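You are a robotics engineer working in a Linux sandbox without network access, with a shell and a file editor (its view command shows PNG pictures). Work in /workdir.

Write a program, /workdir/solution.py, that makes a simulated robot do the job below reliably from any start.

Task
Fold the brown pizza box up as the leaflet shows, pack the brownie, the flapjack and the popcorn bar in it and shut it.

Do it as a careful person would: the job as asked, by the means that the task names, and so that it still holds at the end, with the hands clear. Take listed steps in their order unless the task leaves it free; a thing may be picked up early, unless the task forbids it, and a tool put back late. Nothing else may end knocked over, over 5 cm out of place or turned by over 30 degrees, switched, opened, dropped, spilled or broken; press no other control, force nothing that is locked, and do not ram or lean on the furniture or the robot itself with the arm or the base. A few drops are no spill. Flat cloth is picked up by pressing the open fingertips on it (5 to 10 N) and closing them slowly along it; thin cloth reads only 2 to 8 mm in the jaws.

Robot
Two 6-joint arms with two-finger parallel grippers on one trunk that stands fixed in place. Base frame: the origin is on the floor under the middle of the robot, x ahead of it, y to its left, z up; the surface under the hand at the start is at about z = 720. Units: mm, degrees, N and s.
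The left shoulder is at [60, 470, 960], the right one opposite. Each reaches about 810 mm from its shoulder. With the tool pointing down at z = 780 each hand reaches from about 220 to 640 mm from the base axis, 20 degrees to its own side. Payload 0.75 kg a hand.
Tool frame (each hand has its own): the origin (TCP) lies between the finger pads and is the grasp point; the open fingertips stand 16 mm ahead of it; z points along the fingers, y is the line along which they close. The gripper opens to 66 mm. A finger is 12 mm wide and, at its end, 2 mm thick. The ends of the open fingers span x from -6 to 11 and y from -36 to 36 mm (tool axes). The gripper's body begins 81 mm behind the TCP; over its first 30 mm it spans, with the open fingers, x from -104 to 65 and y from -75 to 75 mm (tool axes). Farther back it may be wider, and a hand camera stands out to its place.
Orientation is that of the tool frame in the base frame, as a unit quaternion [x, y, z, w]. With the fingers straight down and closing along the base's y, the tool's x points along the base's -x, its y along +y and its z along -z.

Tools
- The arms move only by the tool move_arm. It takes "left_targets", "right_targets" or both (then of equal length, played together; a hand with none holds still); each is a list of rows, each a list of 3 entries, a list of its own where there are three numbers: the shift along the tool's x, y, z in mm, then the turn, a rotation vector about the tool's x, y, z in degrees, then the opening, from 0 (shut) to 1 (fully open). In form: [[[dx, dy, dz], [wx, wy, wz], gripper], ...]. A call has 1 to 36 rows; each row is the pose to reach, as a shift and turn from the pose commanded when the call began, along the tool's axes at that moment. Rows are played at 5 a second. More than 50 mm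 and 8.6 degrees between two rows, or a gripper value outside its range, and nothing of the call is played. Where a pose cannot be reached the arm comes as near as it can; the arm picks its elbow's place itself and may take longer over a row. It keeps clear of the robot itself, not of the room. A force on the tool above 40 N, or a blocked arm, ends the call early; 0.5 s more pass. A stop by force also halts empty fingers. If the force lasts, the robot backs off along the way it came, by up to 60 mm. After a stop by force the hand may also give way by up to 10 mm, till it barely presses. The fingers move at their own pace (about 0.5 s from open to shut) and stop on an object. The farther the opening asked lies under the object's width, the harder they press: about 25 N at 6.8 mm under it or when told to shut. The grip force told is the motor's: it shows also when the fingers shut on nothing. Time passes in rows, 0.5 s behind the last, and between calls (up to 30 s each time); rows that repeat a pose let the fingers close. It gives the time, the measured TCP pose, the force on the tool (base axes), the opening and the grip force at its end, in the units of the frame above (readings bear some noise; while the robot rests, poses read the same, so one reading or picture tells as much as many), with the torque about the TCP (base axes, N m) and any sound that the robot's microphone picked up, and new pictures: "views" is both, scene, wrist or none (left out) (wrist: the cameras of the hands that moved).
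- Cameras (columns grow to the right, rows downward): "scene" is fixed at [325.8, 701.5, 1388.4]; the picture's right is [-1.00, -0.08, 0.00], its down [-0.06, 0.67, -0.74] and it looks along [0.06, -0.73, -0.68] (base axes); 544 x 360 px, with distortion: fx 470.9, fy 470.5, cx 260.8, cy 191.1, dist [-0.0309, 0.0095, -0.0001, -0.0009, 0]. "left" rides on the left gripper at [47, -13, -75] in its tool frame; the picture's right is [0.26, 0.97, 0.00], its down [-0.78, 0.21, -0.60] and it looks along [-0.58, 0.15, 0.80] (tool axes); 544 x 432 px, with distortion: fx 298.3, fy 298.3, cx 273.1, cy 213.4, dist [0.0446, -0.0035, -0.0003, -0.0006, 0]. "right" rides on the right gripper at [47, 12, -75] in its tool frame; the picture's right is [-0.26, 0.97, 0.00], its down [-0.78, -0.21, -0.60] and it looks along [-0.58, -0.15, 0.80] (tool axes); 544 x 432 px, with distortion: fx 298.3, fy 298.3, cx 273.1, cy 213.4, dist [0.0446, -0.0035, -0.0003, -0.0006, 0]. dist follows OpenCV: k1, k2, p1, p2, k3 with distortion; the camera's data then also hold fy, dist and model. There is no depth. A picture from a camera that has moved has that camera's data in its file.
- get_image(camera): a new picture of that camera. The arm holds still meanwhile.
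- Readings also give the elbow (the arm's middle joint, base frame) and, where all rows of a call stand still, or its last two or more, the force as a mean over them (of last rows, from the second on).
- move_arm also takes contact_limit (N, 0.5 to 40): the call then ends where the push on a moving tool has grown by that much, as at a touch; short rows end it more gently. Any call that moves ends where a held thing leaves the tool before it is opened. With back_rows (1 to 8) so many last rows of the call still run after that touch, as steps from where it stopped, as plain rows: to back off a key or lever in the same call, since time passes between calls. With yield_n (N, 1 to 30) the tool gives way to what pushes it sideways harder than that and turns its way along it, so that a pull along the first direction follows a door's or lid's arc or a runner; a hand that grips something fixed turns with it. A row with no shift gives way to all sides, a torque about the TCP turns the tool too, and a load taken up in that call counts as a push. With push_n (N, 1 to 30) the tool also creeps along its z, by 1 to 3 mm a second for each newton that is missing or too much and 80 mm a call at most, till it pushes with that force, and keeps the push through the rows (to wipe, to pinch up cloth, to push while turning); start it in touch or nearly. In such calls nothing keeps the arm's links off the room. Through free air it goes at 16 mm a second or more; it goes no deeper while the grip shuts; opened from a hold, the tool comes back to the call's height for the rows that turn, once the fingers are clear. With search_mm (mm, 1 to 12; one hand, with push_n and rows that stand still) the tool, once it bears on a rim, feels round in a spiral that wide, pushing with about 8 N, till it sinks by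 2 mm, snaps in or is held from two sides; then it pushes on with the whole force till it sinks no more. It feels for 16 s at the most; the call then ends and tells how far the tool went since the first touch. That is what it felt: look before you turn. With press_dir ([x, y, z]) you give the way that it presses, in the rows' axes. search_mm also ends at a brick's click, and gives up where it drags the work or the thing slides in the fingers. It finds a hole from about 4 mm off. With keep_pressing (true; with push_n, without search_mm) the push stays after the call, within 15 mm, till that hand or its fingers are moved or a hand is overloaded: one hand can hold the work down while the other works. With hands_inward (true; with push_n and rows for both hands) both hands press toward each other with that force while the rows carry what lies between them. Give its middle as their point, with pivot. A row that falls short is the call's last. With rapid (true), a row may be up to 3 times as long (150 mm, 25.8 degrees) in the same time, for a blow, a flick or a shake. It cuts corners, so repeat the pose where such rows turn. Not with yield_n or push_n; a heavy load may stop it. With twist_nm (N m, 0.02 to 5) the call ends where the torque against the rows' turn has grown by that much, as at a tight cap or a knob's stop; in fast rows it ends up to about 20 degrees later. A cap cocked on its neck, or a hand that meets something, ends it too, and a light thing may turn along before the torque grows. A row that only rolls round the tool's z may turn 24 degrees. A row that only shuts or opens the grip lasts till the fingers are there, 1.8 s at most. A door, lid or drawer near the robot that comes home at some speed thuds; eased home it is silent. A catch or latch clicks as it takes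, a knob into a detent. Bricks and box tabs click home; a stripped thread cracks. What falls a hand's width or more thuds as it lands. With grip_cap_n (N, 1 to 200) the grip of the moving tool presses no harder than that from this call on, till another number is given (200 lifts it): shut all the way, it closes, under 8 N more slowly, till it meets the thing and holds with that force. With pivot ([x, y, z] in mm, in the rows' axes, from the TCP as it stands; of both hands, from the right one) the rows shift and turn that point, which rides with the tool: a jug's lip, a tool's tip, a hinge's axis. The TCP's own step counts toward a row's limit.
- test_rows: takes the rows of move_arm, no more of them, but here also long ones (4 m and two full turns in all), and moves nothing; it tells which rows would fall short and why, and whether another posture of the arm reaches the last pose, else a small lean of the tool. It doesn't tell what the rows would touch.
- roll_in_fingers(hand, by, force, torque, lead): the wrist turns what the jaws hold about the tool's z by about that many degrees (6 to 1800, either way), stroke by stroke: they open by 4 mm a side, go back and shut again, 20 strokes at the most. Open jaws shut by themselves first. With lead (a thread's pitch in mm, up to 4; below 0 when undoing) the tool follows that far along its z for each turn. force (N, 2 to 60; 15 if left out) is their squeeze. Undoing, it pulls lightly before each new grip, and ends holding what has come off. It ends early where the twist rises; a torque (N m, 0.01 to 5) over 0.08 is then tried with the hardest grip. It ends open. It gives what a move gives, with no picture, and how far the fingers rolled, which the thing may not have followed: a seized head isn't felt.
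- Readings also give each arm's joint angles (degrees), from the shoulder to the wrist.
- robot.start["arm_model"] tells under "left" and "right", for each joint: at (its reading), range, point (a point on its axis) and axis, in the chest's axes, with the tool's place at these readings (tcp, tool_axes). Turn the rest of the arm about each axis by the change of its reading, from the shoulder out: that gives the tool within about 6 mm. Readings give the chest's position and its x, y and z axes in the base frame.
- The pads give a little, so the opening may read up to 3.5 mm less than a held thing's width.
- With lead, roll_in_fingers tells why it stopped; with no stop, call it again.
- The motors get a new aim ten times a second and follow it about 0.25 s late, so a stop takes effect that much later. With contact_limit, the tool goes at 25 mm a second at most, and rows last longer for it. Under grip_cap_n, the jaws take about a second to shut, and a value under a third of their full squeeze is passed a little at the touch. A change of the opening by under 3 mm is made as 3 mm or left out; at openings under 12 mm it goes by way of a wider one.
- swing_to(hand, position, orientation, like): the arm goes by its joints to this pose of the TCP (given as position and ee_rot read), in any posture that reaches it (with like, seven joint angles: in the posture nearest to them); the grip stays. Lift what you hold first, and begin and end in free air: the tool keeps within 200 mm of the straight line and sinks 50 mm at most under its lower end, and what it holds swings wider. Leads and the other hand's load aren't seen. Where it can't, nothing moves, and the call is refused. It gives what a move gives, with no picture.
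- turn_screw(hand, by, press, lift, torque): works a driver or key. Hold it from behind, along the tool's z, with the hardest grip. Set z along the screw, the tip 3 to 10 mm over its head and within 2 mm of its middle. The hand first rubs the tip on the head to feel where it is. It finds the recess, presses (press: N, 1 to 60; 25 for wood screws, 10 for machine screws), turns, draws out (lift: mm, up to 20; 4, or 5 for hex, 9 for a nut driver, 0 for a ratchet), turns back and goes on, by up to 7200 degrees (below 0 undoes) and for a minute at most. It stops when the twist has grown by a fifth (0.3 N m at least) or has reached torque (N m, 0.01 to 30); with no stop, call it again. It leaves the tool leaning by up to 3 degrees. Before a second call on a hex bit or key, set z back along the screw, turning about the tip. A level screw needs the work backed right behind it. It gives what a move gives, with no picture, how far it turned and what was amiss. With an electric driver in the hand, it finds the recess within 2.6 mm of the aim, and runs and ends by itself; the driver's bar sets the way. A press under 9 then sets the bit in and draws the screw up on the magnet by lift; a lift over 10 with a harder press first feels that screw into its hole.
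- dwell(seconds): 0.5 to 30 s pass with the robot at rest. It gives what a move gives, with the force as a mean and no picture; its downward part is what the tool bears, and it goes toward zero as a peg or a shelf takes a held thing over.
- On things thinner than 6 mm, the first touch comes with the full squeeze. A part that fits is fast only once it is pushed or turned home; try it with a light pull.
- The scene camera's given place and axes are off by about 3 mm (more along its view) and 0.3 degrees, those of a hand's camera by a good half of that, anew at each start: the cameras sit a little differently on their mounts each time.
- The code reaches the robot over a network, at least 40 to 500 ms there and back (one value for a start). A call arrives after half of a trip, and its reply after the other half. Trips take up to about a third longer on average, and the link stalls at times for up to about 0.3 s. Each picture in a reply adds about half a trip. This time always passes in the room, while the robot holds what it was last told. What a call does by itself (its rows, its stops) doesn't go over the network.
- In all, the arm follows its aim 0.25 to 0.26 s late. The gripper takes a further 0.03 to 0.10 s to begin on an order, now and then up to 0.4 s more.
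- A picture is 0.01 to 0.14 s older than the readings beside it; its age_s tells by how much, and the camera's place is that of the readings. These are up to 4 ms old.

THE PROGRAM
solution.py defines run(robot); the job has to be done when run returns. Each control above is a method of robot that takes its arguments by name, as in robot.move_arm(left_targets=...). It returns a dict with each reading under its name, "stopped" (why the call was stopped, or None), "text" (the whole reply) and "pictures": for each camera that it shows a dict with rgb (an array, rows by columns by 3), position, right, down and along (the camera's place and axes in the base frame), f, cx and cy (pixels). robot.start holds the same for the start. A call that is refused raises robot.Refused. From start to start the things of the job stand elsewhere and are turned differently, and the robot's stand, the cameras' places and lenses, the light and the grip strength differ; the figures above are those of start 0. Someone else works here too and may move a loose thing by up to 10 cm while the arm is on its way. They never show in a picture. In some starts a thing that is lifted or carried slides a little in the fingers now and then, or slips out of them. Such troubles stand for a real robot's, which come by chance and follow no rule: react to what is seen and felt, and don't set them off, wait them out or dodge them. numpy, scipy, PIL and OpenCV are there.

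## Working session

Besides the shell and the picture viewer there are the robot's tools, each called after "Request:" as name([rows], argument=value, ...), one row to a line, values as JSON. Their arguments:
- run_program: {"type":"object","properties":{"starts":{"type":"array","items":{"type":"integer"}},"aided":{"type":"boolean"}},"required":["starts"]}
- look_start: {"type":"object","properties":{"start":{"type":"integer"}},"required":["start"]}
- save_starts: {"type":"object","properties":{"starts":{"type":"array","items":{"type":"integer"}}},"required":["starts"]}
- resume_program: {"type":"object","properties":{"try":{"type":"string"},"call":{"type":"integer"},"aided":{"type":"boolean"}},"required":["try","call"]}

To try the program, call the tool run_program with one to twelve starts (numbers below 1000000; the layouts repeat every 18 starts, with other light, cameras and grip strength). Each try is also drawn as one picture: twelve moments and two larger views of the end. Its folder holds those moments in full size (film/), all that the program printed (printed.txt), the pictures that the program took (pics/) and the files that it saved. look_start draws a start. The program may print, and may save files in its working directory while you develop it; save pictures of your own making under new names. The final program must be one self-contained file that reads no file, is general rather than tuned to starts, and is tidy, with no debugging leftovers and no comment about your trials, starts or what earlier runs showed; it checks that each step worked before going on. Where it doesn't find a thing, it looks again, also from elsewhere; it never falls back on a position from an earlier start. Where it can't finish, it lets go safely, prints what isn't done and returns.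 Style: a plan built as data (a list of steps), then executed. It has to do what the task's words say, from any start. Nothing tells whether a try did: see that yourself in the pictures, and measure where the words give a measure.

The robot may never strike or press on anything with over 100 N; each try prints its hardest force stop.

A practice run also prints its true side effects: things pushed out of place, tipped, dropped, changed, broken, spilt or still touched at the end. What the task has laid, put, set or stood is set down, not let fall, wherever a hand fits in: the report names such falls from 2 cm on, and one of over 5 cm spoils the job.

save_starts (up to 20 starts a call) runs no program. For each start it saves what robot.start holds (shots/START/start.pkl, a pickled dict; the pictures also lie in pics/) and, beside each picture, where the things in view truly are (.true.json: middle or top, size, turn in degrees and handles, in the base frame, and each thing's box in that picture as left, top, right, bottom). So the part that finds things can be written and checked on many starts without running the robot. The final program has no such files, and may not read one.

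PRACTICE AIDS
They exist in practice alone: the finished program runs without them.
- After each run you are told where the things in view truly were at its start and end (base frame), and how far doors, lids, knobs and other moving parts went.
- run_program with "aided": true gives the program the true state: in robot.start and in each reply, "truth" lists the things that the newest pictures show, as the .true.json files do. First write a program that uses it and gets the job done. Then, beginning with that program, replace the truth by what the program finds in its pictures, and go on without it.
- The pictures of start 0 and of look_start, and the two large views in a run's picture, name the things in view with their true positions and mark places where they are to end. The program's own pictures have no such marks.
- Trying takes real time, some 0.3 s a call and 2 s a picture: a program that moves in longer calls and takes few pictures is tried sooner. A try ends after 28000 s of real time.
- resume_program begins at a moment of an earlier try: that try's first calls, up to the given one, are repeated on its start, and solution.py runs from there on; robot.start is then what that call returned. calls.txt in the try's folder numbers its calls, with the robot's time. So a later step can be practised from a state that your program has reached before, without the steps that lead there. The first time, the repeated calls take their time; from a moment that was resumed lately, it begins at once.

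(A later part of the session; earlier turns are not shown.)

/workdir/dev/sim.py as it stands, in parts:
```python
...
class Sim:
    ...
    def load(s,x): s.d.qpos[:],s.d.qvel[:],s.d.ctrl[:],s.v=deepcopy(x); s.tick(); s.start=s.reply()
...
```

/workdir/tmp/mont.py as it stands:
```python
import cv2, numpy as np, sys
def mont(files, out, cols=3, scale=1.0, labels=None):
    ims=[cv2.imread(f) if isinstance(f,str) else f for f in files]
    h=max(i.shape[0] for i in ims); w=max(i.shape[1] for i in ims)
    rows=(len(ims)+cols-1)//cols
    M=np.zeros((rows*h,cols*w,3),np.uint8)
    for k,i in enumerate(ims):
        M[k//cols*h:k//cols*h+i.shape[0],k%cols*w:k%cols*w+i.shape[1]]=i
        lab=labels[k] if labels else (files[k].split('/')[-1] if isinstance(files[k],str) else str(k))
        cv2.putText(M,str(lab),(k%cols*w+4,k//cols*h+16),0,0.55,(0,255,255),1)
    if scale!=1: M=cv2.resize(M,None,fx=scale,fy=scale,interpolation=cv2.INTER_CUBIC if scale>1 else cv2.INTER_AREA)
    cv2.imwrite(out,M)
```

```bash
cd /workdir; sed -n 296,332p src/p7_fold.py; cat dev/hook.py dev/aided.py dev/tail.py; cat tmp/o.sh tmp/l.sh; cat tmp/ed.py
```

```text
        up = raised(hand, back[-1], 90)
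        job.finish(hand, back + [up, raised(hand, up.but(opening=FULL_OPEN), 130)], self.ranges(job.box))
        self.wanted -= start > self.wanted - 8


class Side(Sweep):
    """The outer finger of the open hand lifts a side by its raised edge and pulls it over."""

    def holder(self, hand):
        return Pin(hand, [(-u * self.signs[0], v * sin(OWN_SIDE[hand])) for u, v in ((20, 25), (40, 45), (20, 65))])

    def choices(self, box):
        for tilt, hand, lean, v, closing in product((10, 0), HANDS[::-1], (10, 25), (25, 50, 0), (180, 0)):
            rot = turn(Y, tilt * self.signs[0]) @ hand_rot(closing, lean, OWN_SIDE[hand])
            yield hand, (v * sin(OWN_SIDE[hand]), rot)

    def poses(self, box, v, rot):
        out, start, poses = self.signs[0] * X, box[self.name], []
        finger = FULL_OPEN / 2 * rot[:, 1] * np.sign(rot[:, 1] @ out)
        for angle in np.linspace(start, self.bend + 3 * (start > 70), 15):
            along, inward = cos(angle) * out + sin(angle) * Z, cos(angle) * Z - sin(angle) * out
            edge = SIDE_U * out + vec(0, v, CARD / 2) + WALL * along - CARD / 2 * inward
            depth = np.interp(angle, (50, 90, 147), (np.clip(WALL * sin(start) - 3 - 0.1 * (angle - start), 5, 15), 15, 11))
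            tip = edge - depth * (cos(max(angle, 76)) * out + sin(max(angle, 76)) * Z)
            push = np.interp(angle - start, (0, 15, 90), (0, 4, 7)) * inward - 2 * (angle < 50) * along
            poses.append(Pose.at(box, tip - finger, rot, FULL_OPEN, push - np.interp(angle, (125, 144), (0, 12)) * Z))
        before = poses[0].but(14 * box.axes @ out, push=(0, 0, 0))
        return [before.but(55 * Z), before] + poses

    def overbend(self, rig, hand, way, start):
        """The ears resist the last degrees, so the finger's height is corrected, and the crease given time."""
        rig.move({hand: way}, pace=8, hold=1)
        for rows in (3, 8, 30):
            lack = np.clip((rig.measured(hand).pos - way[-1].pos)[2], 0, 5)
            rig.move({hand: [way[-1].but(push=rig.arms[hand].pose.push - lack * Z)]}, hold=rows)



# ---- development recorder
import pickle, time, traceback
np.set_printoptions(precision=1, suppress=True, linewidth=200)
def LOG(*a):
    with open('log.txt','a') as f: print(*a,file=f)
SH={'front wall':'front','wall top':'top','inner wall':'inner','back wall':'back','lid':'lid','lid flap':'flap','right side':'near side','right front ear':'near front ear','right back ear':'near back ear','right lid wing':'near wing','left side':'far side','left front ear':'far front ear','left back ear':'far back ear','left lid wing':'far wing'}
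def ABB(n): return ''.join(w[0] for w in n.split()).upper() if ' ' in n else n
class Rec:
    tag=''; watch=None
    def __init__(s,robot):
        s.r=robot; s.start=robot.start; s.Refused=robot.Refused; s.n=0; s.rig=None; s.ang={}; s.box=None; s.things={}; s.last_full=0; s.note('start',robot.start,{})
    def note(s,name,r,k):
        o=''
        for p in r.get('pictures',{}).values(): p['n']=s.n
        if 'left_position' in r: s.last_full=s.n
        for t in r.get('pictures') and r.get('truth') or []: s.things[t['name']]=t
        if r.get('pictures') and r.get('truth'):
            T={t['name'][16:]:t for t in r['truth'] if t['name'].startswith('brown p')}
            if '' in T: o=f"TRUE {T['']['centre']} {T['']['yaw']%360} t{T['']['tilt']} "; s.box=vec(*T['']['centre'][:2],T['']['yaw']%360)
            for n,t in T.items():
                if n in SH: s.ang[SH[n]]=t['now']
            o+=' '.join(f"{ABB(SH[n])}={t['now']:.0f}" for n,t in T.items() if n in SH and abs(t['now'])>.6)
        e=''; want={}
        for h in HANDS:
            if h+'_targets' in k and s.rig:
                a=s.rig.arms[h]; B=s.rig.tracker.box.axes; want[h]=(a.command,a.joints,a.sense,a.droop.copy(),a.pose.push)
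                m=a.measured(r); tz=vec(*[min((m.pos+m.rot@vec(x,sg*m.opening/2,z))[2]-720 for x,z in((-1.6,16.3),(8,16.9))) for sg in(-1,1)])
                if tz.max()<8: e+=f"z{tz} "
                e+=f"{h[0]}{len(k[h+'_targets'])}: e{(a.measured(r).pos-a.pose.pos)@B} F{(vec(*r[h+'_wrist_force'])@B).round()} T{(vec(*r[h+'_torque'])@m.rot)[0]:.2f} g{r[h+'_grip_width']}/{r[h+'_gripper_force']} "
        extra=[l for l in r.get('text','').split('\n') if l and not l.startswith(('left_','right_','chest','time','left joints','right joints','taken','stops so'))]
        LOG(s.n,f"t{r.get('time',0):.0f}",Rec.tag,name[:3],e,o,('!! '+str(extra)[:200]) if r.get('stopped') or extra else '')
        d=dict(r,tag=Rec.tag,n=s.n,want=want,pictures={c:dict(p,rgb=None) for c,p in r.get('pictures',{}).items()},track=s.rig.tracker.state.copy() if s.rig else None)
        with open('log.pkl','ab') as f: pickle.dump(d,f)
        for c,p in r.get('pictures',{}).items(): cv2.imwrite(f'{c}_{s.n:03d}_{Rec.tag.replace(" ","")}.jpg',p['rgb'][...,::-1],[1,98,cv2.IMWRITE_JPEG_SAMPLING_FACTOR,cv2.IMWRITE_JPEG_SAMPLING_FACTOR_444])
    def __getattr__(s,name):
        def call(**k):
            if name=='move_arm' and Rec.watch: k['views']=Rec.watch
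            r=getattr(s.r,name)(**k); s.n+=1; s.note(name,r,k); return r
        return call
def EST(tr): b=tr.box; return f"EST {b.state[:3]} "+' '.join(f"{ABB(p.name)}={b[p.name]:.0f}" for p in PANELS[1:] if abs(b[p.name])>.6)
_reaches=Arm.reaches
def reaches_logged(self,pose):
    ok=_reaches(self,pose)
    if not ok: Arm.last_miss=(Rec.tag,self.hand,np.degrees(self.readings_for(pose)))
    return ok
Arm.reaches=reaches_logged

_move=Rig.move; WATCH=None
def move_watched(self,paths,**k):
    global MOST_ROWS
    if WATCH and not k.get('free') and (max(map(len,paths.values()))>4 or Rec.tag=='s6' and 'left' in paths): MOST_ROWS,Rec.watch=WATCH
    try: return _move(self,paths,**k)
    finally: MOST_ROWS,Rec.watch=36,None
Rig.move=move_watched

# ---- development logging (the truth is only written down)
def DUMP(f,**d):
    with open(f,'ab') as f: pickle.dump(d,f)
def OUT(*a):
    LOG('==',*a)
    with open('out.txt','a') as f: print(*a,file=f)
REC=[]; T0=time.time(); LIMIT=75*60; WATCHES={}; BY={}
_View=View.__init__
def view_init(s,name,reply):
    if name in reply.get('pictures',{}): _View(s,name,reply); s.n=reply['pictures'][name].get('n',0); s.base=REC[0].last_full
View.__init__=view_init
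_locate=Tracker.locate
def locate_logged(tr,views,ranges,slid,guesses=()):
    rec=REC[0]; pri=tr.state.copy(),tr.spread.copy(); t=time.process_time(); ok=_locate(tr,views,ranges,slid,guesses); f,n=tr.support(views).sum(1)
    LOG('     ',rec.looks,EST(tr),f'sup {f/(n+1e-9):.2f}/{n:.0f} {time.process_time()-t:.1f}s')
    if not ok: OUT(f'LOST@{rec.looks}/{slid}')
    DUMP('looks.pkl',views=[(v.name,v.n,v.base) for v in views],ranges=ranges,slid=slid,prior=pri,post=(tr.state.copy(),tr.spread.copy()),ang=dict(rec.ang),box=rec.box,mounts=tr.mounts,tag=Rec.tag,ok=ok,bars={n:b.place for n,b in rec.rig.bars.items()}); rec.looks+=1
    return ok
Tracker.locate=locate_logged
_blocate=Bar.locate
def blocate(b,view,reach,sure=.7):
    p=b.place; ok=_blocate(b,view,reach,sure); (LOG if ok else OUT)('bar',view.n,reach,ok,p,b.place-p,'%.2f'%b.sureness(view,b.place)); return ok
Bar.locate=blocate
_find=Pattern.find
def pfind(s,*a):
    r=_find(s,*a)
    if s in(TRAY,LEAFLET): LOG('tray' if s is TRAY else 'leaflet',r[0][0],'%.2f'%r[0][1])
    return r
Pattern.find=pfind
_attempt=Job.attempt
def attempt_logged(job,m):
    r=job.rig.robot; n=r.n; before=dict(r.ang); old=job.box; tr=job.rig.tracker; t=time.process_time()
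    if time.time()-T0>LIMIT: raise KeyError('time')
    DUMP('states.pkl',call=r.last_full,tag=Rec.tag,track=(tr.state,tr.spread,tr.mounts),arms={h:(a.droop,a.sense,a.command,a.joints,a.most_force,vars(a.pose)) for h,a in job.rig.arms.items()},room=vars(job.room),bars={k:(b.place,b.likeness.keywords['colour']) for k,b in job.bars.items()},ang=r.ang)
    try: _attempt(job,m)
    except Trouble as e:
        OUT(n,'!',e)
        if 'no room' in str(e) and m.tries<7: raise KeyError('no room')
        raise
    B=job.box; ch=[p.name for p in PANELS[1:] if abs(r.ang.get(p.name,0)-before.get(p.name,0))>2.5 or abs(B[p.name]-old[p.name])>6]
    OUT(n,type(m).__name__,*[B.state[:3].round()]*hasattr(m,'stops'),' '.join(f'{ABB(k)}={B[k]:.0f}'+(f'/{r.ang[k]:.0f}' if k in r.ang and abs(r.ang[k]-B[k])>2.5 else '') for k in ch),*[B.to_box(m.bar.origin)[:2].round()] if isinstance(m,Pack) else [])
Job.attempt=attempt_logged
def run(robot):
    cv2.setNumThreads(1); rec=Rec(robot); REC.append(rec); rec.looks=0; job=Job(rec); rec.rig=job.rig; Rec.tag='survey'; plan=build_plan()
    if RESUME:
        d=pickle.loads(RESUME); tr=job.rig.tracker; tr.state,tr.spread,tr.mounts=d['track']; rec.ang={**d['ang'],**rec.ang}; job.room=Room.__new__(Room); vars(job.room).update(d['room'])
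        for h,a in job.rig.arms.items(): a.droop,a.sense,a.command,a.joints,a.most_force,p=d['arms'][h]; a.pose=Pose(**p)
        job.bars.update({k:Bar(*b,[]) for k,b in d['bars'].items()}); job.look(CAMERAS,{})
    else: job.survey()
    for i in range(*STEPS):
        globals()['WATCH']=WATCHES.get(i)
        Rec.tag=f's{i}'; OUT(f'STEP {i} t{job.rig.reply["time"]:.0f}')
        try: job.carry_out(plan[i][1])
        except Trouble as e: OUT('FAILED',i,e); print('FAILED',i); job.let_go(); break
    OUT(f'END t{job.rig.reply["time"]:.0f} cpu{time.process_time():.0f}')
_run=run
def run(robot):
    try: _run(robot)
    except Exception as e: LOG('EXC',traceback.format_exc()[-600:],getattr(Arm,'last_miss','')); print('EXC',str(e)[:80],getattr(Arm,'last_miss',''))
# compact out.txt:  o.sh RUN
for d in $(ls -dv runs/$1*); do echo; echo -n "== ${d#runs/} $(date -r $d/log.txt +%H:%M) "; cat $d/out.txt | sed 's/Crease//; s/\. */ /g; s/\[ */[/g; s/a move was cut short (stopped in//; s/(the readings.*//; s/; the commanded.*//; s/the force on the tool passed its limit//; s/^[0-9]* \([^!]\)/\1/; s/^ *//; s/ *$//; s/^\(Side\|Ear\) //' | tr '\n' '|' | sed 's/|*STEP \([0-9]*\) t[0-9]*|/ #\1 /g; s/  */ /g'; done; echo
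# compact log: l.sh RUN FROMCALL TOCALL [drop-regex]
awk -v a=$2 -v b=$3 '$1+0>=a && $1+0<=b && $4=="mov"' runs/$1/log.txt | sed -E "s/(${4:-zzz})=[-0-9]* ?//g; s/TRUE \[[^]]*\] [0-9.]* //; s/ s[0-9]+ mov / /; s/ t[0-9]+ / /; s/'stops so far[^']*',? ?//; s/!! \[\]//; s/the force on the tool.*/FORCE/; s/\. / /g; s/\.\]/]/g; s/\[ +/[/g; s/ T-?[0-9.]+//; s/ t0 / /; s/ +/ /g" | cut -c1-170
def sub(f,*pairs):
    s=open(f).read()
    for a,b in pairs:
        if isinstance(a,tuple):
            assert s.count(a[0])==1,(f,a[0],s.count(a[0]))
            i=s.index(a[0]); j=s.index(a[1],i) if a[1] else len(s); s=s[:i]+b+s[j:]
        else:
            assert s.count(a)==1,(f,a,s.count(a)); s=s.replace(a,b)
    open(f,'w').write(s)
```

```bash
cd /workdir; cat src/p2_box.py; sed -n 1,168p src/p3_view.py
```

```text
# ----------------------------------------------------------- the box's shape
# Box frame: origin on the table under the middle of the bottom, u across the
# box, v toward the lid, z up. "near" is the side at +u, "far" the one at -u.

CARD = 3.0
SIDE_U, EAR_V, WALL_V, WALL = 86.5, 88.2, 91.6, 49.2
LID_V, FLAP_V, WING_U, INNER_EDGE = 140.9, 313.8, 82.5, -192.7


def mirrored(half):
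    return half + [(-u, v) for u, v in half[::-1]]


def panel_table():
    """Name, parent and outline of each panel; the outline's last side is its hinge."""
    rows = [
        ("bottom", None, mirrored([(SIDE_U, -WALL_V), (SIDE_U, WALL_V)])),
        ("front", "bottom", mirrored([(SIDE_U, -WALL_V), (SIDE_U, -140.6)])),
        ("top", "front", mirrored([(83.0, -140.6), (83.0, -147.5)])),
        ("inner", "top", mirrored([(82.5, -147.5), (82.5, INNER_EDGE)])),
        ("back", "bottom", mirrored([(SIDE_U, WALL_V), (SIDE_U, LID_V)])),
        ("lid", "back", mirrored([(WING_U, LID_V), (WING_U, FLAP_V)])),
        ("flap", "lid", mirrored([(76.0, FLAP_V), (66.0, 352.5)])),
    ]
    for side, sign in (("near", 1), ("far", -1)):
        for name, parent, outline in (
                (" side", "bottom", [(SIDE_U, -EAR_V), (135.7, -EAR_V), (135.7, EAR_V), (SIDE_U, EAR_V)]),
                (" front ear", side + " side", [(88.8, -EAR_V), (88.8, -147), (123, -147), (134, -127), (134, -EAR_V)]),
                (" back ear", side + " side", [(88.8, EAR_V), (88.8, 143.6), (123, 143.6), (134, 124), (134, EAR_V)]),
                (" wing", "lid", [(WING_U, 145), (100, 157), (112, 172), (121, 191), (121, 296), (WING_U, 310)])):
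            rows.append((side + name, parent, [(sign * u, v) for u, v in outline]))
    return rows


class Panel:
    def __init__(self, name, parent, outline):
        self.name, self.parent = name, parent
        self.corners = np.array([(u, v, CARD / 2) for u, v in outline])
        outward = unit(np.cross(np.roll(self.corners, -1, 0) - self.corners, Z))
        self.outward = outward * np.sign(outward[0] @ (self.corners[0] - self.corners.mean(0)))
        self.axis = np.cross(Z, self.outward[-1])


PANELS = [Panel(*row) for row in panel_table()]
INDEX = {panel.name: i for i, panel in enumerate(PANELS)}
PARENT = np.array([INDEX.get(panel.parent, 0) for panel in PANELS])
CARRIES = np.linalg.matrix_power(np.eye(len(PANELS)) + np.eye(len(PANELS))[PARENT].T, 3) > 0
SLOTS = [((sign * 30, v), (sign * 66, v), out) for sign in (1, -1) for v, out in ((-87.0, Y), (-82.2, -Y))]


class Box:
    """The box's place (x, y, yaw) followed by the angle of each hinge."""
    SIZE = 2 + len(PANELS)

    def __init__(self, state):
        self.state = np.array(state, float)
        self.yaw = self.state[2]
        self.origin, self.axes = vec(*self.state[:2], TABLE_Z), turn(Z, self.yaw)
        rots, shifts = [self.axes], [self.origin]
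        for panel, parent, angle in zip(PANELS[1:], PARENT[1:], self.state[3:]):
            rots.append(rots[parent] @ turn(panel.axis, angle))
            shifts.append(shifts[parent] + (rots[parent] - rots[-1]) @ panel.corners[0])
        self.rots, self.shifts = np.array(rots), np.array(shifts)

    def __getitem__(self, name):
        return self.state[2 + INDEX[name]]

    def folded(self, angles):
        state = self.state.copy()
        for name, angle in angles.items():
            state[2 + INDEX[name]] = angle
        return Box(state)

    def to_base(self, point):
        return self.origin + np.asarray(point, float) @ self.axes.T

    def to_box(self, point):
        return (point - self.origin) @ self.axes

    def on_panel(self, name, u, v, above=0.0):
        """Where the blank's point (u, v) now lies, in the box frame."""
        i = INDEX[name]
        return self.to_box(self.rots[i] @ vec(u, v, CARD / 2 + above) + self.shifts[i])

    def corners(self, name):
        i = INDEX[name]
        return PANELS[i].corners @ self.rots[i].T + self.shifts[i]

    def hides(self, eye, points, panels=(True,) * len(PANELS)):
        """Which of the points lie behind one of these panels, seen from the eye."""
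        hidden = np.zeros(len(points), bool)
        distance = np.linalg.norm(points - eye, axis=1)
        for panel, rot, shift in compress(zip(PANELS, self.rots, self.shifts), panels):
            start, ends = (eye - shift) @ rot, (points - shift) @ rot
            share = (CARD / 2 - start[2]) / (ends[:, 2] - start[2] + 1e-9)
            hits = start + share[:, None] * (ends - start)
            inside = (((hits[:, None] - panel.corners) * panel.outward).sum(2) < 1.0).all(1)
            hidden |= inside & (share > 0) & ((1 - share) * distance > 0) & (abs(ends[:, 2] - CARD / 2) > CARD)
        return hidden


class Strokes:
    """The box's cut edges and creases, divided into short straight strokes."""
    LENGTH, SAMPLES = 17.0, 9

    def __init__(self):
        sides = [(0, vec(*a, CARD / 2), vec(*b, CARD / 2), out, False) for a, b, out in SLOTS]
        for i, panel in enumerate(PANELS):
            children = [child for child in PANELS if child.parent == panel.name]
            for k, (a, b, out) in enumerate(zip(panel.corners, np.roll(panel.corners, -1, 0), panel.outward)):
                if not any(child.outward[-1] @ out < -0.999 for child in children):
                    sides.append((i, a, b, out, k == len(panel.corners) - 1))
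        rows = []
        for i, a, b, out, crease in sides:
            count = round(np.linalg.norm(b - a) / self.LENGTH)
            for k in range(count):
                shares = (k + np.linspace(0.08, 0.92, self.SAMPLES)) / count
                rows.append((i, a + shares[:, None] * (b - a), out, crease))
        self.panel, self.points, self.outward, self.crease = map(np.array, zip(*rows))

    def seen_from(self, box, eye):
        """Both rims of each stroke in its panel's frame, and which strokes show as dark lines."""
        sight = np.einsum("nij,ni->nj", box.rots[self.panel], eye - box.shifts[self.panel]) - self.points.mean(1)
        face = np.sign(sight[:, 2])
        cut_shows = ((sight * self.outward).sum(1) > 0) & ~self.crease
        bend = np.r_[0, box.state[3:]][self.panel]
        inset = np.where(self.crease & (face > 0), np.tan(np.radians(np.clip(bend, 0, 120)) / 2), 0)
        upper = self.points + (CARD / 2 * (face[:, None] * Z - inset[:, None] * self.outward))[:, None]
        lower = upper - (CARD * face * cut_shows)[:, None, None] * Z
        return np.stack([upper, lower], 1), self.crease & (abs(bend) < 25)

    def place(self, box, rims, chosen):
        panel = self.panel[chosen]
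        return np.einsum("nij,nabj->nabi", box.rots[panel], rims[chosen]) + box.shifts[panel][:, None, None]


STROKES = Strokes()


# ----------------------------------------------------------------- pictures

TIP = vec(3.5, 0, 16.7)


def block(xs, ys, zs):
    return np.array([(x, y, z) for x in xs for y in ys for z in zs], float)


def finger_shape(sign, opening):
    sections = (((-1.5, 9), (0, 2), 16), ((-24, 21), (5, 27), -38), ((-30, 21), (5, 27), -72))
    return np.vstack([block(xs, [sign * (opening / 2 + y) for y in ys], [z]) for xs, ys, z in sections])


def hand_shapes(opening):
    """Convex pieces of a hand in its tool frame, the two fingers first."""
    return [finger_shape(1, opening), finger_shape(-1, opening), block((-40, 24), (-76, 76), (-72, -100)),
            block((-50, 22), (-26, 26), (-100, -215)), block((-112, -45), (-24, 24), (-92, -145)),
            block((20, 66), (-24, 24), (-68, -98))]


class View:
    """One picture with its camera's place, and how strongly lines show in it."""

    def __init__(self, name, reply):
        picture = reply["pictures"][name]
        self.name, self.rgb = name, np.asarray(picture["rgb"], np.uint8)
        self.lens = np.array([[picture["f"], 0, picture["cx"]],
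                              [0, picture.get("fy", picture["f"]), picture["cy"]], [0, 0, 1]])
        self.distortion = np.array(picture.get("dist", np.zeros(5)), float)
        self.eye = np.array(picture["position"], float)
        self.axes = spin(rotvec(np.column_stack([picture[key] for key in ("right", "down", "along")])))
        self.joints = {hand: read_joints(reply, hand) for hand in HANDS}
        self.opening = {hand: reply[hand + "_grip_width"] for hand in HANDS}
        pos, rot = forward(name, self.joints[name]) if name in HANDS else (np.zeros(3), np.eye(3))
        self.mount = (self.eye - pos) @ rot, rot.T @ self.axes
        self.clear, self.charts = np.ones(self.rgb.shape[:2], np.uint8), {}
        self.filter()

    def filter(self):
        red, green, blue = np.log(self.rgb.astype(np.float32) + 8).transpose(2, 0, 1)
        light = (red + green + blue) / 3
        self.colours = cv2.blur(np.dstack([light, red - green, green - blue]), (5, 5))[::2, ::2].copy()
        slopes = []
        for channel, blur, least in ((light, 1.1, 2e-3), (green - blue, 1.6, 7e-4), (red - green, 1.6, 5e-4)):
            down, across = np.gradient(cv2.GaussianBlur(channel, (0, 0), blur))
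            noise = max(1.5 * min(np.median(abs(across)), np.median(abs(down))), least)
            slopes.append((across / noise, down / noise))
        self.slopes = [np.dstack(part).astype(np.float32) for part in zip(*slopes)]
        self.bends = []
        for blur in (1.6, 3.2):
            down, across = np.gradient(cv2.GaussianBlur(light, (0, 0), blur))
            bend = np.dstack([np.gradient(across, axis=1), np.gradient(across, axis=0), np.gradient(down, axis=0)])
            self.bends.append((bend * blur ** 2 / 0.003).astype(np.float32))

    def project(self, points):
        local = (points - self.eye) @ self.axes
        x, y = np.moveaxis(local[..., :2] / np.maximum(local[..., 2:], 1.0), -1, 0)
        k1, k2, p1, p2 = self.distortion[:4]
        r = np.minimum(x * x + y * y, 2.5)
        gain = 1 + k1 * r + k2 * r * r + np.clip(2 * (p1 * y + p2 * x), -0.01, 0.01)
        return np.stack([x * gain + p2 * r, y * gain + p1 * r], -1) * self.lens.diagonal()[:2] + self.lens[:2, 2]

    def cover(self, shapes):
        """Marks the pixels as unusable that these convex shapes may hide."""
        self.clear[:] = 1
        for shape in shapes:
            depth = (shape - self.eye) @ self.axes[:, 2] - 8
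            ahead = depth > 0
            cuts = [a + (b - a) * da / (da - db) for a, da in zip(shape[ahead], depth[ahead])
                    for b, db in zip(shape[~ahead], depth[~ahead])]
            if ahead.any():
                pixels = np.clip(self.project(np.array([*shape[ahead], *cuts])), -2e4, 2e4)
                cv2.fillConvexPoly(self.clear, cv2.convexHull(pixels.astype(np.int32)), 0)
        self.clear = cv2.erode(self.clear, np.ones((11, 11), np.uint8), borderValue=0)

    @staticmethod
    def sample(image, pixels):
        flat = pixels.reshape(-1, 2).astype(np.float32)
        grid = np.resize(flat, (len(flat) // 512 + 1, 512, 2))
        values = cv2.remap(image, grid, None, cv2.INTER_LINEAR).reshape(-1, *image.shape[2:])
        return values[:len(flat)].reshape(pixels.shape[:-1] + image.shape[2:])

    def strength(self, pixels, dark):
        """How far strokes (..., rim, sample, 2) stand out of the noise; nan where they are covered."""
        along = pixels[..., 0, -1, :] - pixels[..., 0, 0, :]
        ny, nx = np.moveaxis(unit(along) * (1, -1), -1, 0)
        across, down = (self.sample(slope, pixels).mean(-2) for slope in self.slopes)
        step = np.linalg.norm(across * nx[..., None, None] + down * ny[..., None, None], axis=-1)
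        fine, coarse = (self.sample(bend, pixels[..., 0, :, :]).mean(-2) for bend in self.bends)
        share = np.clip(np.linalg.norm(along, axis=-1) / 12 - 0.7, 0, 1)[..., None]
        valley = ((fine + share * (coarse - fine)) * np.stack([nx * nx, 2 * nx * ny, ny * ny], -1)).sum(-1)
        usable = self.sample(self.clear, pixels[..., 0, ::4, :]).all(-1)
        return np.where(usable, np.where(dark, np.maximum(valley, 0), np.sqrt(step).mean(-1) ** 2), np.nan)

    def offsets(self, pixels, dark, reach):
        """For each stroke its normal, the way along that to the line in the picture, and a weight."""
        normal = stroke_normals(pixels)
        ways = np.linspace(-1, 1, 41) * np.maximum(2.5 * reach, 4)[:, None]
        shifted = pixels[:, None] + (ways[..., None] * normal[:, None])[:, :, None, None]
        level = self.strength(shifted, dark[:, None])
        before, here, after = level[:, :-2], level[:, 1:-1], level[:, 2:]
        merit = np.where((here >= before) & (here > after), conviction(here) * here ** 0.25, 0)
        best = (merit * np.exp(-0.5 * (ways[:, 1:-1] / np.maximum(1.3 * reach, 2)[:, None]) ** 2)).argmax(1)
        rows = np.arange(len(best))
        a, b, c = before[rows, best], here[rows, best], after[rows, best]
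        way = ways[rows, best + 1] + (ways[:, 1] - ways[:, 0]) * 0.5 * (a - c) / (a - 2 * b + c - 1e-9)
        found = merit[rows, best] > 0
        return normal, np.where(found, way, 0), np.where(found, conviction(b), 0)

    def peaks(self, pixels, dark, strictness=1):
        """From 0 to 1: how surely a line lies right on each stroke."""
        ways = vec(-5, -3.5, 3.5, 5, -1, 0, 1)[:, None] * stroke_normals(pixels)[:, None]
        level = np.nan_to_num(self.strength(pixels[:, None] + ways[:, :, None, None], dark[:, None]))
        return conviction(np.maximum(level[:, 4:].max(1) - 0.5 * level[:, :4].mean(1), 0) / strictness)

    def chart(self, tolerance):
        """For twelve directions, at half size: how much likelier a line runs near a pixel than around it."""
        if 0 not in self.charts:
            small = cv2.resize(np.dstack([*self.slopes, self.bends[0]]), None, fx=0.5, fy=0.5)
            layers = []
            for nx, ny in ((-sin(angle), cos(angle)) for angle in range(0, 180, 15)):
                brush = cv2.warpAffine(np.ones((1, 7), np.float32), np.array([[ny, nx, 3 - 3 * ny], [-nx, ny, 3 + 3 * nx]]), (7, 7))
                mix = block_diag(np.kron([[nx], [ny]], np.eye(3)), [[nx * nx], [2 * nx * ny], [ny * ny]])
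                lines = cv2.filter2D(small @ mix.astype(np.float32), -1, brush / brush.sum())
                level = np.maximum(np.sqrt((lines * lines) @ np.float32([1, 1, 1, 0])), lines[..., 3])
                layers.append(conviction(np.maximum(level - 0.7 * cv2.blur(level, (7, 7)), 0) * 1.3))
            self.charts[0] = np.array(layers) * self.clear[::2, ::2]
        if tolerance not in self.charts:
            size, clear = 2 * tolerance - 1, self.clear[::2, ::2].astype(np.float32)
            near = [cv2.GaussianBlur(cv2.dilate(layer, np.ones((size, size))), (0, 0), 0.3 + 0.4 * tolerance) * clear
                    for layer in self.charts[0]]
            around = cv2.blur(clear, (41, 41)) + 1e-3
            self.charts[tolerance] = np.array([(layer - cv2.blur(layer, (41, 41)) / around - 0.1) * clear for layer in near])
        return self.charts[tolerance]

    def evidence(self, ends, slack):
        """What the chart says for short lines (..., 2, 3), which may lie off by `slack` mm."""
        pixels = self.project(ends).astype(np.float32)
        scale = self.lens[0, 0] / np.linalg.norm(ends.reshape(-1, 3)[::7] - self.eye, axis=1).mean()
        chart = self.chart(int(np.clip(round(0.5 + slack * scale / 2), 1, 5)))
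        along, middle = pixels[..., 1, :] - pixels[..., 0, :], (pixels[..., 1, :] + pixels[..., 0, :] + 1) / 4
        direction = np.round(np.arctan2(along[..., 1], along[..., 0]) * 12 / np.pi).astype(int) % 12
        column, row = (np.clip(middle[..., k], 0, chart.shape[2 - k] - 1).astype(int) for k in (0, 1))
        return chart[direction, row, column]

    def likeness(self, points, colour, spread):
        """Above zero where the picture has about this colour: its light, redness and yellowness, as logarithms."""
        if colour not in self.charts:
            misfit = (((self.colours - colour) / (spread * vec(5.5, 1, 1.45))) ** 2).sum(2)
            self.charts[colour] = ((np.exp(-0.5 * misfit) - 0.25) * self.clear[::2, ::2]).astype(np.float32)
        return self.sample(self.charts[colour], self.project(points) / 2)

    def browner(self, pairs):
        """Above zero where the first point of a pair shows darker and warmer than the second."""
        pixels = self.project(pairs)
        brown = self.sample(self.colours @ np.float32([-2, 6, 5]), pixels / 2)
        return (np.clip(brown[..., 0] - brown[..., 1], -0.3, 1) - 0.25) * self.sample(self.clear, pixels).all(-1)


def stroke_normals(pixels):
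    return unit(pixels[:, 0, -1] - pixels[:, 0, 0])[:, ::-1] * (-1, 1)


def conviction(strength):
    return strength ** 3 / (strength ** 3 + 2.5 ** 3)
```

```bash
cd /workdir; cat tmp/cr.py | head -40; python3 tmp/cr.py 027 "True" | awk 'NR<4'; grep -h "short\|can't take" runs/027*/log.txt | head -4 | cut -c1-420; cat dev/rp.py; cat tmp/e1.py
```

```text
import sys; A=sys.argv[1:]
exec(open('/workdir/dev/rp.py').read())
np.set_printoptions(precision=0)
NAME={'s0':['far side'],'s1':['near side'],'s6':['top','inner'],'s7':['far wing'],'s8':['near wing'],'s9':['flap']}
rows=[]
for d in sorted(glob.glob(f'runs/{A[0]}*')):
    R=Run(d.split('/')[-1]); log=R.log
    for k,L in enumerate(R.looks):
        if L['tag'] in NAME and len(L['ranges'])==1 and list(L['ranges'].values())[0][1]!=110 and L['slid']==36:
            P=R.looks[k-1]; names=NAME[L['tag']]; c=Crease(names,0); a0,a1=(sum(x['ang'].get(n,0) for n in names) for x in(P,L)); B=R.tracker(P,'post').box; t=R.tracker(P,'post')
            mv=[log[n] for n in range(P['views'][-1][1]+1,L['views'][0][1]) if log[n]['want']]
            i=next((i for i,r in enumerate(mv) if list(r['want'].values())[0][4].any()),None)
            if i is None or len(mv)<i+3: continue
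            h=list(mv[i]['want'])[0]; out=B.axes@c.out; D=[]
            for r in mv[i:i+3]:
                p,rot=forward(h,t.true_joints(h,read_joints(r,h))); g=r[h+'_grip_width']; sg=np.sign(rot[:,1]@out); tips=[p+rot@(TIP+s*sg*g/2*Y) for s in(-1,1)]; F=vec(*r[h+'_wrist_force'])
                hinge=B.to_base(c.middle); D.append(dict(zi=tips[0][2]-720,zo=tips[1][2]-720,xi=(tips[0]-hinge)@out,xo=(tips[1]-hinge)@out-c.width,Fz=F[2],Fo=F@out,g=g,gf=r[h+'_gripper_force'],T=vec(*r[h+'_torque'])@np.cross(Z,out),pitch=np.degrees(np.arcsin(rot[2,0]))))
            rad=unit((p-SHOULDER[h])[:2]); B1=R.tracker(L,'post').box
            rows.append(dict(run=R.name,k=k,n=mv[i]['n'],name=names[0],h=h,a0=a0,a1=a1,e0=c.angle(B),rel=(bearing(out)-bearing(rad)+180)%360-180,r=np.linalg.norm((p-SHOULDER[h])[:2]),flip=sg,D=D,moved=(B1.origin-B.origin)@out))
pickle.dump(rows,open(f'tmp/cr{A[0]}.pkl','wb'))
for r in sorted(rows,key=lambda r:(r['name'],r['run'],r['k'])):
    if eval(A[1]):
        a,b,c=r['D']; print(f"{r['run'][9:]:>2} {ABB(r['name']):4} {r['h'][0]}{r['flip']:+.0f} rel{r['rel']:4.0f} r{r['r']:.0f} {r['a0']:2.0f}/{r['e0']:2.0f}>{r['a1']:2.0f}|zi{a['zi']:.1f} zo{a['zo']:4.1f} xo{a['xo']:2.0f} F{a['Fz']:2.0f}|zi{b['zi']:.1f} zo{b['zo']:.1f} xo{b['xo']:2.0f} F{b['Fz']:2.0f} g{b['g']:.0f}/{b['gf']:.0f}|F{c['Fz']:2.0f} g{c['g']:.0f}/{c['gf']:.0f} m{r['moved']:.0f}")
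 0 FS   r-1 rel -32 r535  0/-0> 9|zi3.1 zo 0.3 xo 5 F21|zi2.7 zo2.1 xo-6 F14 g55/6|F15 g28/0 m7
 0 FS   r-1 rel -32 r548  9/ 8>22|zi3.4 zo 0.4 xo 4 F18|zi2.8 zo1.5 xo-6 F14 g56/7|F16 g48/7 m-9
 1 FS   r-1 rel -36 r504  0/-0> 6|zi3.6 zo 0.8 xo 5 F21|zi3.6 zo3.4 xo-4 F15 g58/7|F19 g27/0 m7
== 237 ! a move was cut short (stopped in row 7 (left hand): the force on the tool passed its limit at 40 N (the readings are from after the stop); the commanded pose is now the measured one)
344 t892 s7 mov z[2.6 3.5] r22: e[-21.5   1.  -10.2] F[2. 1. 0.] T0.08 g55.8/0.0   !! ["right hand out of reach, approached as far as the arm can: row 1 (row 1: the arm can't take that pose from this posture; short by 0.0 mm and 3.0 degrees)"]
== 338 ! a move was cut short ()
368 t934 s7 mov z[2.5 2.9] r20: e[-21.8   0.6 -10.8] F[2. 1. 0.] T0.09 g57.0/0.0   !! ["right hand out of reach, approached as far as the arm can: row 1 (row 1: the arm can't take that pose from this posture; short by 0.0 mm and 3.0 degrees)"]
# replay helpers for the new look format
exec(open('/workdir/tmp/base.py').read())
ABB=lambda n:''.join(w[0] for w in n.split()).upper() if ' ' in n else n
class Run:
    def __init__(s,name):
        s.d=f'/workdir/runs/{name}'; s.log={r['n']:r for r in loadall(s.d+'/log.pkl')}; s.looks=loadall(s.d+'/looks.pkl'); s.name=name
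    def tracker(s,L,key='prior'):
        t=Tracker(L['mounts']); t.state,t.spread=L[key][0].copy(),L[key][1].copy(); return t
    def views(s,L,t):
        out=[]; scr=[]
        for p in L['bars'].values():
            b=Bar.__new__(Bar); b.put(p); scr.append(np.vstack([b.top,b.top-BAR*Z]))
        for name,n,base in L['views']:
            r=dict(s.log[n]); r['pictures']={name:dict(r['pictures'][name])}; out.append(t.prepare(View(name,{**s.log[base],**withpics(s.d,r)}),scr))
        return out
    def show(s,k,key='post',t=None,sc=1,cols=3):
        L=s.looks[k]; t=t or s.tracker(L,key); vs=s.views(L,t); mont([overlay(t,v,sc=sc) for v in vs],'/workdir/tmp/a.png',cols,1,[f'{v[0]} {v[1]}' for v in L['views']])
def errs(box,ang,lim=4): return {ABB(k):(round(box[k]),round(a)) for k,a in ang.items() if abs(box[k]-a)>lim}
exec(open('/workdir/dev/rp.py').read())
import multiprocessing as mp
def one(d):
    R=Run(d.split('/')[-1]); out=[]
    for k,L in enumerate(R.looks):
        if L['tag'] in('s0','s1') and L['ranges'] and list(L['ranges'].values())[0][1]==110:
            side=list(L['ranges'])[0]; ears=[side.replace('side',e+' ear') for e in('front','back')]
            t=R.tracker(L); vs=R.views(L,t); rg={**L['ranges'],**{e:(-48,4) for e in ears}}; t0=time.time(); t.locate(vs,rg,L['slid']); old=R.tracker(L,'post').box
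            out.append(f"{R.name} {k} {time.time()-t0:.1f}s "+' '.join(f"{ABB(n)} {L['ang'].get(n,999):.0f}: {old[n]:.0f}->{t.box[n]:.0f}" for n in [side]+ears)+' '+str(t.support(vs)[:,[INDEX[n] for n in [side]+ears]].round().T.tolist()))
    return '\n'.join(out)
for r in mp.Pool(2).imap(one,sorted(glob.glob('runs/027*'))): print(r)
```

```bash
cd /workdir; python3 - <<'E'
import pickle
rows=pickle.load(open('tmp/cr027.pkl','rb'))
import collections
for nm in ('far wing','near wing','flap'):
    print(nm)
    by=collections.defaultdict(list)
    for r in rows:
        if r['name']==nm: by[r['run'][9:]].append(f"{r['a0']:.0f}/{r['e0']:.0f}>{r['a1']:.0f} g{r['D'][2]['g']:.0f}/{r['D'][2]['gf']:.0f}")
    for k,v in by.items(): print(' ',k,' | '.join(v))
E
python3 - <<'E'
import json,glob
o=[]
for s in range(18):
    for f in sorted(glob.glob(f'/workdir/shots/{s}/pics/*scene*.true.json'))[:1]:
        T=json.load(open(f)); T=T if isinstance(T,list) else T.get('things',T)
        b=[t for t in T if t['name']=='brown pizza box']; tr=[t for t in T if 'tray' in t['name']]
        o.append(f"{s}:{[round(x) for x in b[0]['centre'][:2]]},{b[0]['yaw']%360:.0f}" + (f" t{[round(x) for x in (tr[0].get('centre') or tr[0].get('top'))[:2]]}" if tr else ''))
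print('  '.join(o))
E
```

```text
far wing
  0 0/0>5 g0/9 | 5/10>8 g56/0 | 8/12>8 g46/0 | 8/12>8 g57/0 | 8/10>8 g58/0 | 8/12>8 g44/0 | 8/12>7 g41/0 | 7/11>8 g44/0 | 8/11>8 g45/0 | 8/11>19 g45/8 | 19/20>33 g50/1 | 33/34>62 g20/0 | 62/58>93 g66/0
  1 0/0>0 g0/26 | 0/4>0 g0/8 | 0/3>1 g0/19 | 1/4>0 g0/26 | 0/3>1 g0/26 | 1/4>7 g0/0 | 7/9>21 g48/3 | 21/20>33 g38/9 | 33/28>73 g14/0 | 73/70>93 g66/0
  13 0/0>0 g0/9 | 0/13>0 g41/0 | 0/13>5 g44/0 | 5/12>26 g50/11 | 26/31>34 g34/9 | 34/29>62 g14/0 | 62/60>94 g66/0
  14 0/0>4 g0/0 | 4/12>7 g56/0 | 7/12>7 g58/0 | 7/11>7 g58/0 | 7/12>7 g58/0 | 7/13>21 g48/6 | 21/21>32 g40/10 | 32/28>42 g36/9 | 42/37>74 g16/0 | 74/72>95 g66/0
  15 0/0>5 g0/0 | 5/19>28 g49/10 | 28/27>57 g18/0 | 57/52>88 g66/0 | 88/87>103 g15/0
  16 0/0>11 g0/3 | 11/14>13 g56/0 | 13/15>13 g39/0 | 13/14>13 g38/0 | 13/15>13 g42/0 | 13/15>13 g43/0 | 13/15>13 g39/0 | 13/14>14 g56/2 | 14/16>19 g46/7 | 19/19>20 g54/0 | 20/20>27 g37/10 | 27/24>29 g36/12 | 29/27>31 g35/11
  2 0/0>1 g4/0 | 1/6>20 g52/9 | 20/21>32 g37/10 | 32/24>64 g14/0 | 64/60>92 g66/0
  6 0/0>11 g11/0 | 11/13>13 g44/0 | 13/14>13 g37/0 | 13/13>13 g45/0 | 13/14>13 g38/0 | 13/15>26 g42/9 | 26/23>32 g38/9 | 32/29>61 g19/0 | 61/59>94 g66/0
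  9 0/0>2 g1/0 | 2/7>20 g47/8 | 20/21>29 g35/11 | 29/25>60 g16/0 | 60/57>92 g66/0
near wing
  0 0/0>1 g1/0 | 1/9>1 g48/0 | 1/9>2 g47/0 | 2/9>24 g52/11 | 24/17>45 g38/0 | 45/41>68 g18/1 | 68/66>93 g66/0
  1 1/0>25 g56/6 | 25/22>66 g19/0 | 66/64>93 g66/0
  13 1/0>24 g53/6 | 24/21>38 g37/10 | 38/35>74 g16/1 | 74/73>95 g66/0
  14 1/0>0 g12/0 | 0/4>2 g0/0 | 2/8>23 g54/9 | 23/16>37 g39/2 | 37/31>72 g15/1 | 72/71>94 g66/0
  15 1/0>24 g55/6 | 24/25>64 g18/0 | 64/61>94 g66/0
  2 1/0>2 g11/0 | 2/6>21 g52/6 | 21/15>33 g40/3 | 33/30>36 g34/10 | 36/30>55 g14/0 | 55/52>81 g66/0 | 81/80>102 g14/0
  6 1/0>24 g55/6 | 24/21>65 g18/0 | 65/64>93 g66/0
  9 1/0>25 g55/8 | 25/17>46 g39/0 | 46/41>70 g18/0 | 70/68>93 g66/0
flap
  0 0/0>24 g53/7 | 24/33>58 g22/0 | 58/50>70 g65/0 | 70/62>95 g66/0 | 95/92>103 g14/0
  1 0/0>12 g30/0 | 12/15>19 g38/0 | 19/20>26 g35/11 | 26/21>34 g31/10 | 34/35>62 g16/0 | 62/58>83 g66/0 | 83/82>102 g15/0
  13 0/0>24 g52/8 | 24/19>30 g35/9 | 30/25>62 g12/0 | 62/59>94 g66/0 | 94/95>103 g14/0
  14 0/0>22 g52/6 | 22/32>59 g22/0 | 59/54>93 g66/0 | 93/91>103 g16/0
  15 1/0>0 g0/26 | 0/8>15 g44/0 | 15/25>44 g41/0 | 44/44>67 g20/0 | 67/65>92 g66/0 | 92/90>103 g14/0
  2 1/0>14 g34/0 | 14/23>19 g37/10 | 19/18>20 g16/0 | 20/19>29 g35/10 | 29/23>66 g16/0 | 66/63>89 g66/0 | 89/87>103 g15/0
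  6 0/0>24 g54/7 | 24/29>67 g22/0 | 67/63>93 g66/0 | 93/89>103 g14/0
  9 0/0>20 g49/7 | 20/27>31 g34/13 | 31/31>69 g16/0 | 69/64>95 g66/0 | 95/91>103 g16/0
0:[369, -119],195 t[511, 232]  1:[275, -86],198 t[429, 220]  2:[298, -31],176 t[385, 369]  3:[330, -104],158 t[456, 265]  4:[356, -246],194 t[460, 180]  5:[291, -183],200  6:[306, -83],207 t[325, 355]  7:[298, 31],148 t[300, 318]  8:[327, -141],154 t[354, 243]  9:[382, -154],170  10:[418, -117],167 t[514, 310]  11:[345, -84],170 t[449, 287]  12:[366, -72],198 t[376, 305]  13:[370, -101],181 t[452, 215]  14:[326, -134],191 t[491, 195]  15:[306, -102],187 t[436, 243]  16:[494, -207],172 t[600, 161]  17:[374, -255],196 t[451, 122]
```

```bash
cd /workdir; python3 - <<'E'
import pickle
rows=pickle.load(open('tmp/cr027.pkl','rb'))
import collections
for nm in ('far side','near side','top'):
    by=collections.defaultdict(list)
    for r in rows:
        if r['name']==nm: by[r['run'][9:]].append(f"{r['a0']:.0f}/{r['e0']:.0f}>{r['a1']:.0f} g{r['D'][2]['g']:.0f}/{r['D'][2]['gf']:.0f}")
    print(nm,'  '.join(f"[{k}] "+'|'.join(v) for k,v in by.items()))
E
bash tmp/o.sh 027 | grep "start17\|start16\|start7 " | cut -c1-1100; cat tmp/base.py | head -30; sed -n 1,200p dev/loc.py | grep -n "def \|class " 
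```

```text
far side [0] 0/-0>9 g28/0|9/8>22 g48/7  [1] 0/-0>6 g27/0|6/3>17 g46/5  [13] 0/-0>17 g52/5  [14] 0/-0>9 g33/0|9/8>20 g46/6  [15] 0/-0>4 g17/0|4/3>19 g50/6  [16] 0/-0>17 g45/0  [17] 0/-0>3 g20/0|3/1>18 g50/7  [2] 0/-0>16 g52/6  [5] 0/-0>7 g0/12|7/5>20 g46/7  [6] 0/-0>5 g0/24|5/4>19 g51/6  [7] 0/-0>0 g0/6|0/-1>0 g6/0|0/-1>0 g0/0|0/-1>0 g12/0|0/-1>0 g6/0|0/-0>1 g0/25|1/-0>0 g0/0|0/-0>0 g8/0|0/-1>1 g10/0|1/-1>1 g8/0  [9] 0/-0>14 g46/8
near side [0] 0/0>5 g23/0|5/6>20 g52/7  [1] 0/0>17 g57/6  [13] 0/0>18 g56/7  [14] 0/-0>18 g55/8  [15] 0/0>16 g56/6  [16] 0/0>18 g56/7  [17] 0/0>5 g29/0|5/7>22 g55/8  [2] 0/0>0 g15/0|0/1>5 g12/0|5/6>21 g56/6  [5] 0/0>0 g12/0|0/1>0 g6/0|0/0>18 g56/8  [6] 0/0>13 g11/0  [9] 0/0>0 g0/0|0/1>1 g0/16|1/1>1 g0/17|1/1>11 g30/0|11/12>25 g54/4
top [0] 0/0>3 g0/7|3/-1>2 g0/0|2/1>3 g0/14|3/3>8 g4/0|8/7>13 g50/8  [1] 0/0>5 g50/9|5/6>8 g50/6|8/3>12 g50/9|12/6>14 g48/10  [13] 0/1>5 g0/16|5/7>5 g0/4|5/5>5 g0/16|5/1>7 g50/9|7/9>11 g57/0|11/6>12 g50/6  [14] 0/0>3 g0/4|3/7>9 g50/9  [15] 0/0>2 g1/0|2/3>9 g58/6  [16] 0/0>0 g0/10|0/3>5 g0/0|5/7>11 g50/7  [17] 0/0>6 g0/0|6/9>8 g50/0  [2] 0/0>8 g58/6|8/10>15 g56/7  [5] 0/1>6 g50/8|6/9>8 g50/0|8/7>14 g50/8  [6] 0/0>6 g0/25|6/1>12 g56/5  [9] 0/0>2 g0/1|2/-4>4 g0/2|4/-1>6 g50/8|6/6>10 g49/8|10/7>14 g50/8|14/10>18 g50/2
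== 027_start7 17:59 LOST@0/10|LOST@1/10|LOST@6/0 1 #0 Drag [298 -22 147 ]|||||Drag [297 -52 144 ]|||||Drag [301 -30 145 ]||||Drag [297 -10 143 ]||||178 ! there is no room for it|185 ! there is no room for it|
== 027_start16 18:16  #0 FS=17|Drag [431 -112 176 ]|Side|FS=82|FS=95 FFE=0/-37 FBE=-0/-37 #1 NS=17|NS=90 NFE=0/-26 NBE=0/-26 #2 Carry [408 -71 194 ]|Ear|FBE=91 #3 NFE=-26 NBE=93 #4 FFE=89 #5 NFE=90 #6 Carry [405 -13 201 ]|||top=8 FFE=83|top=11|Lock front=89 top=90 inner=89 FFE=84/90 #7 Carry [405 -50 177 ]||FW=15/11|262 ! a move was cut short ()|||||Carry [407 -52 176 ]|||337 ! a move was cut short ()|FW=20|Carry [405 -51 176 ]||368 ! a move was cut short ()|FW=25|Carry [405 -10 183 ]|||Carry [404 -10 182 ]|||428 ! there is no room for it|
== 027_start17 18:05  #0 FS=1|FS=17|Drag [349 -225 197 ]|Side|FS=87 FFE=0/-8 FBE=0/-8 #1 Carry [396 -228 182 ]||NS=7|NS=22|Carry [337 -148 206 ]|Side|NS=93 NFE=0/-36 NBE=0/-36 #2 FBE=93 #3 Carry [374 -230 176 ]|Ear|143 ! row 7 (right hand): at 46 N|NS=90 NFE=-36 NBE=94 #4 Carry [336 -147 204 ]|Ear|FFE=90 #5 193 ! there is no room for it #6 top=9/7||223 ! there is no room for it|230 ! there is no room for it|237 ! there is no room for it|
import glob,pickle,sys,time
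sys.path.insert(0,'/workdir/tmp')
for f in sorted(glob.glob('/workdir/src/p*.py')): exec(compile(open(f).read(),f,'exec'))
from mont import mont
np.set_printoptions(precision=2,suppress=True,linewidth=220)
def loadall(p):
    L=[]
    with open(p,'rb') as f:
        while 1:
            try: L.append(pickle.load(f))
            except EOFError: return L
CEN={'front wall':(0,-116.2),'wall top':(0,-144.2),'right side':(111.1,0),'left side':(-111.1,0),'inner wall':(0,-171.5),'back wall':(0,116.3),'lid':(0,227.4),'':(0,0),'left front ear':(-111,-117.6),'right front ear':(111,-117.6),'left back ear':(-111,115.85),'right back ear':(111,115.85)}
def flat_truth(things):
    T={t['name'][16:]:t for t in things if t['name'].startswith('brown p')}
    a=np.array([complex(*CEN[k]) for k in CEN if k in T]); b=np.array([complex(*T[k]['centre'][:2]) for k in CEN if k in T])
    yaw=np.angle(((b-b.mean())*np.conj(a-a.mean())).sum()); t=b.mean()-a.mean()*np.exp(1j*yaw); return vec(t.real,t.imag,np.degrees(yaw)%360)
def overlay(tr,v,box=None,sc=1):
    im=cv2.resize((255*(v.rgb[...,::-1]/255)**.75).astype('uint8'),None,fx=sc,fy=sc,interpolation=cv2.INTER_CUBIC); ch,m,px,dark=tr.strokes_in(v,box or tr.box)
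    if len(ch):
        for p,c in zip(px,v.peaks(px,dark)): cv2.line(im,*(((p[0,[2,-3]]+.5)*sc-.5)*16).astype(int).tolist(),(0,int(255*c),int(255*(1-c))),1,cv2.LINE_AA,4)
    return im
def rundir(n): return sorted(glob.glob(f'/workdir/runs/{n}*'))[-1]
def withpics(d,r):
    for c,p in r['pictures'].items(): p['rgb']=cv2.imread(glob.glob(f"{d}/{c}_{r['n']:03d}_*.jpg")[0])[...,::-1]
    return r
def tracker_at(r):
    t=Tracker(r['track'][2]); t.state=r['track'][0].copy(); t.spread=r['track'][1].astype(float); return t
6:def ANG(b,ref=None): return ' '.join(f"{ABB(p.name)}={b[p.name]:.0f}" for p in PANELS[1:] if abs(b[p.name]-(ref[p.name] if ref else 0))>1.5)
8:def one(st):
12:    def move(**k):
17:    def each(i,T):
25:    def attempt(m):
```

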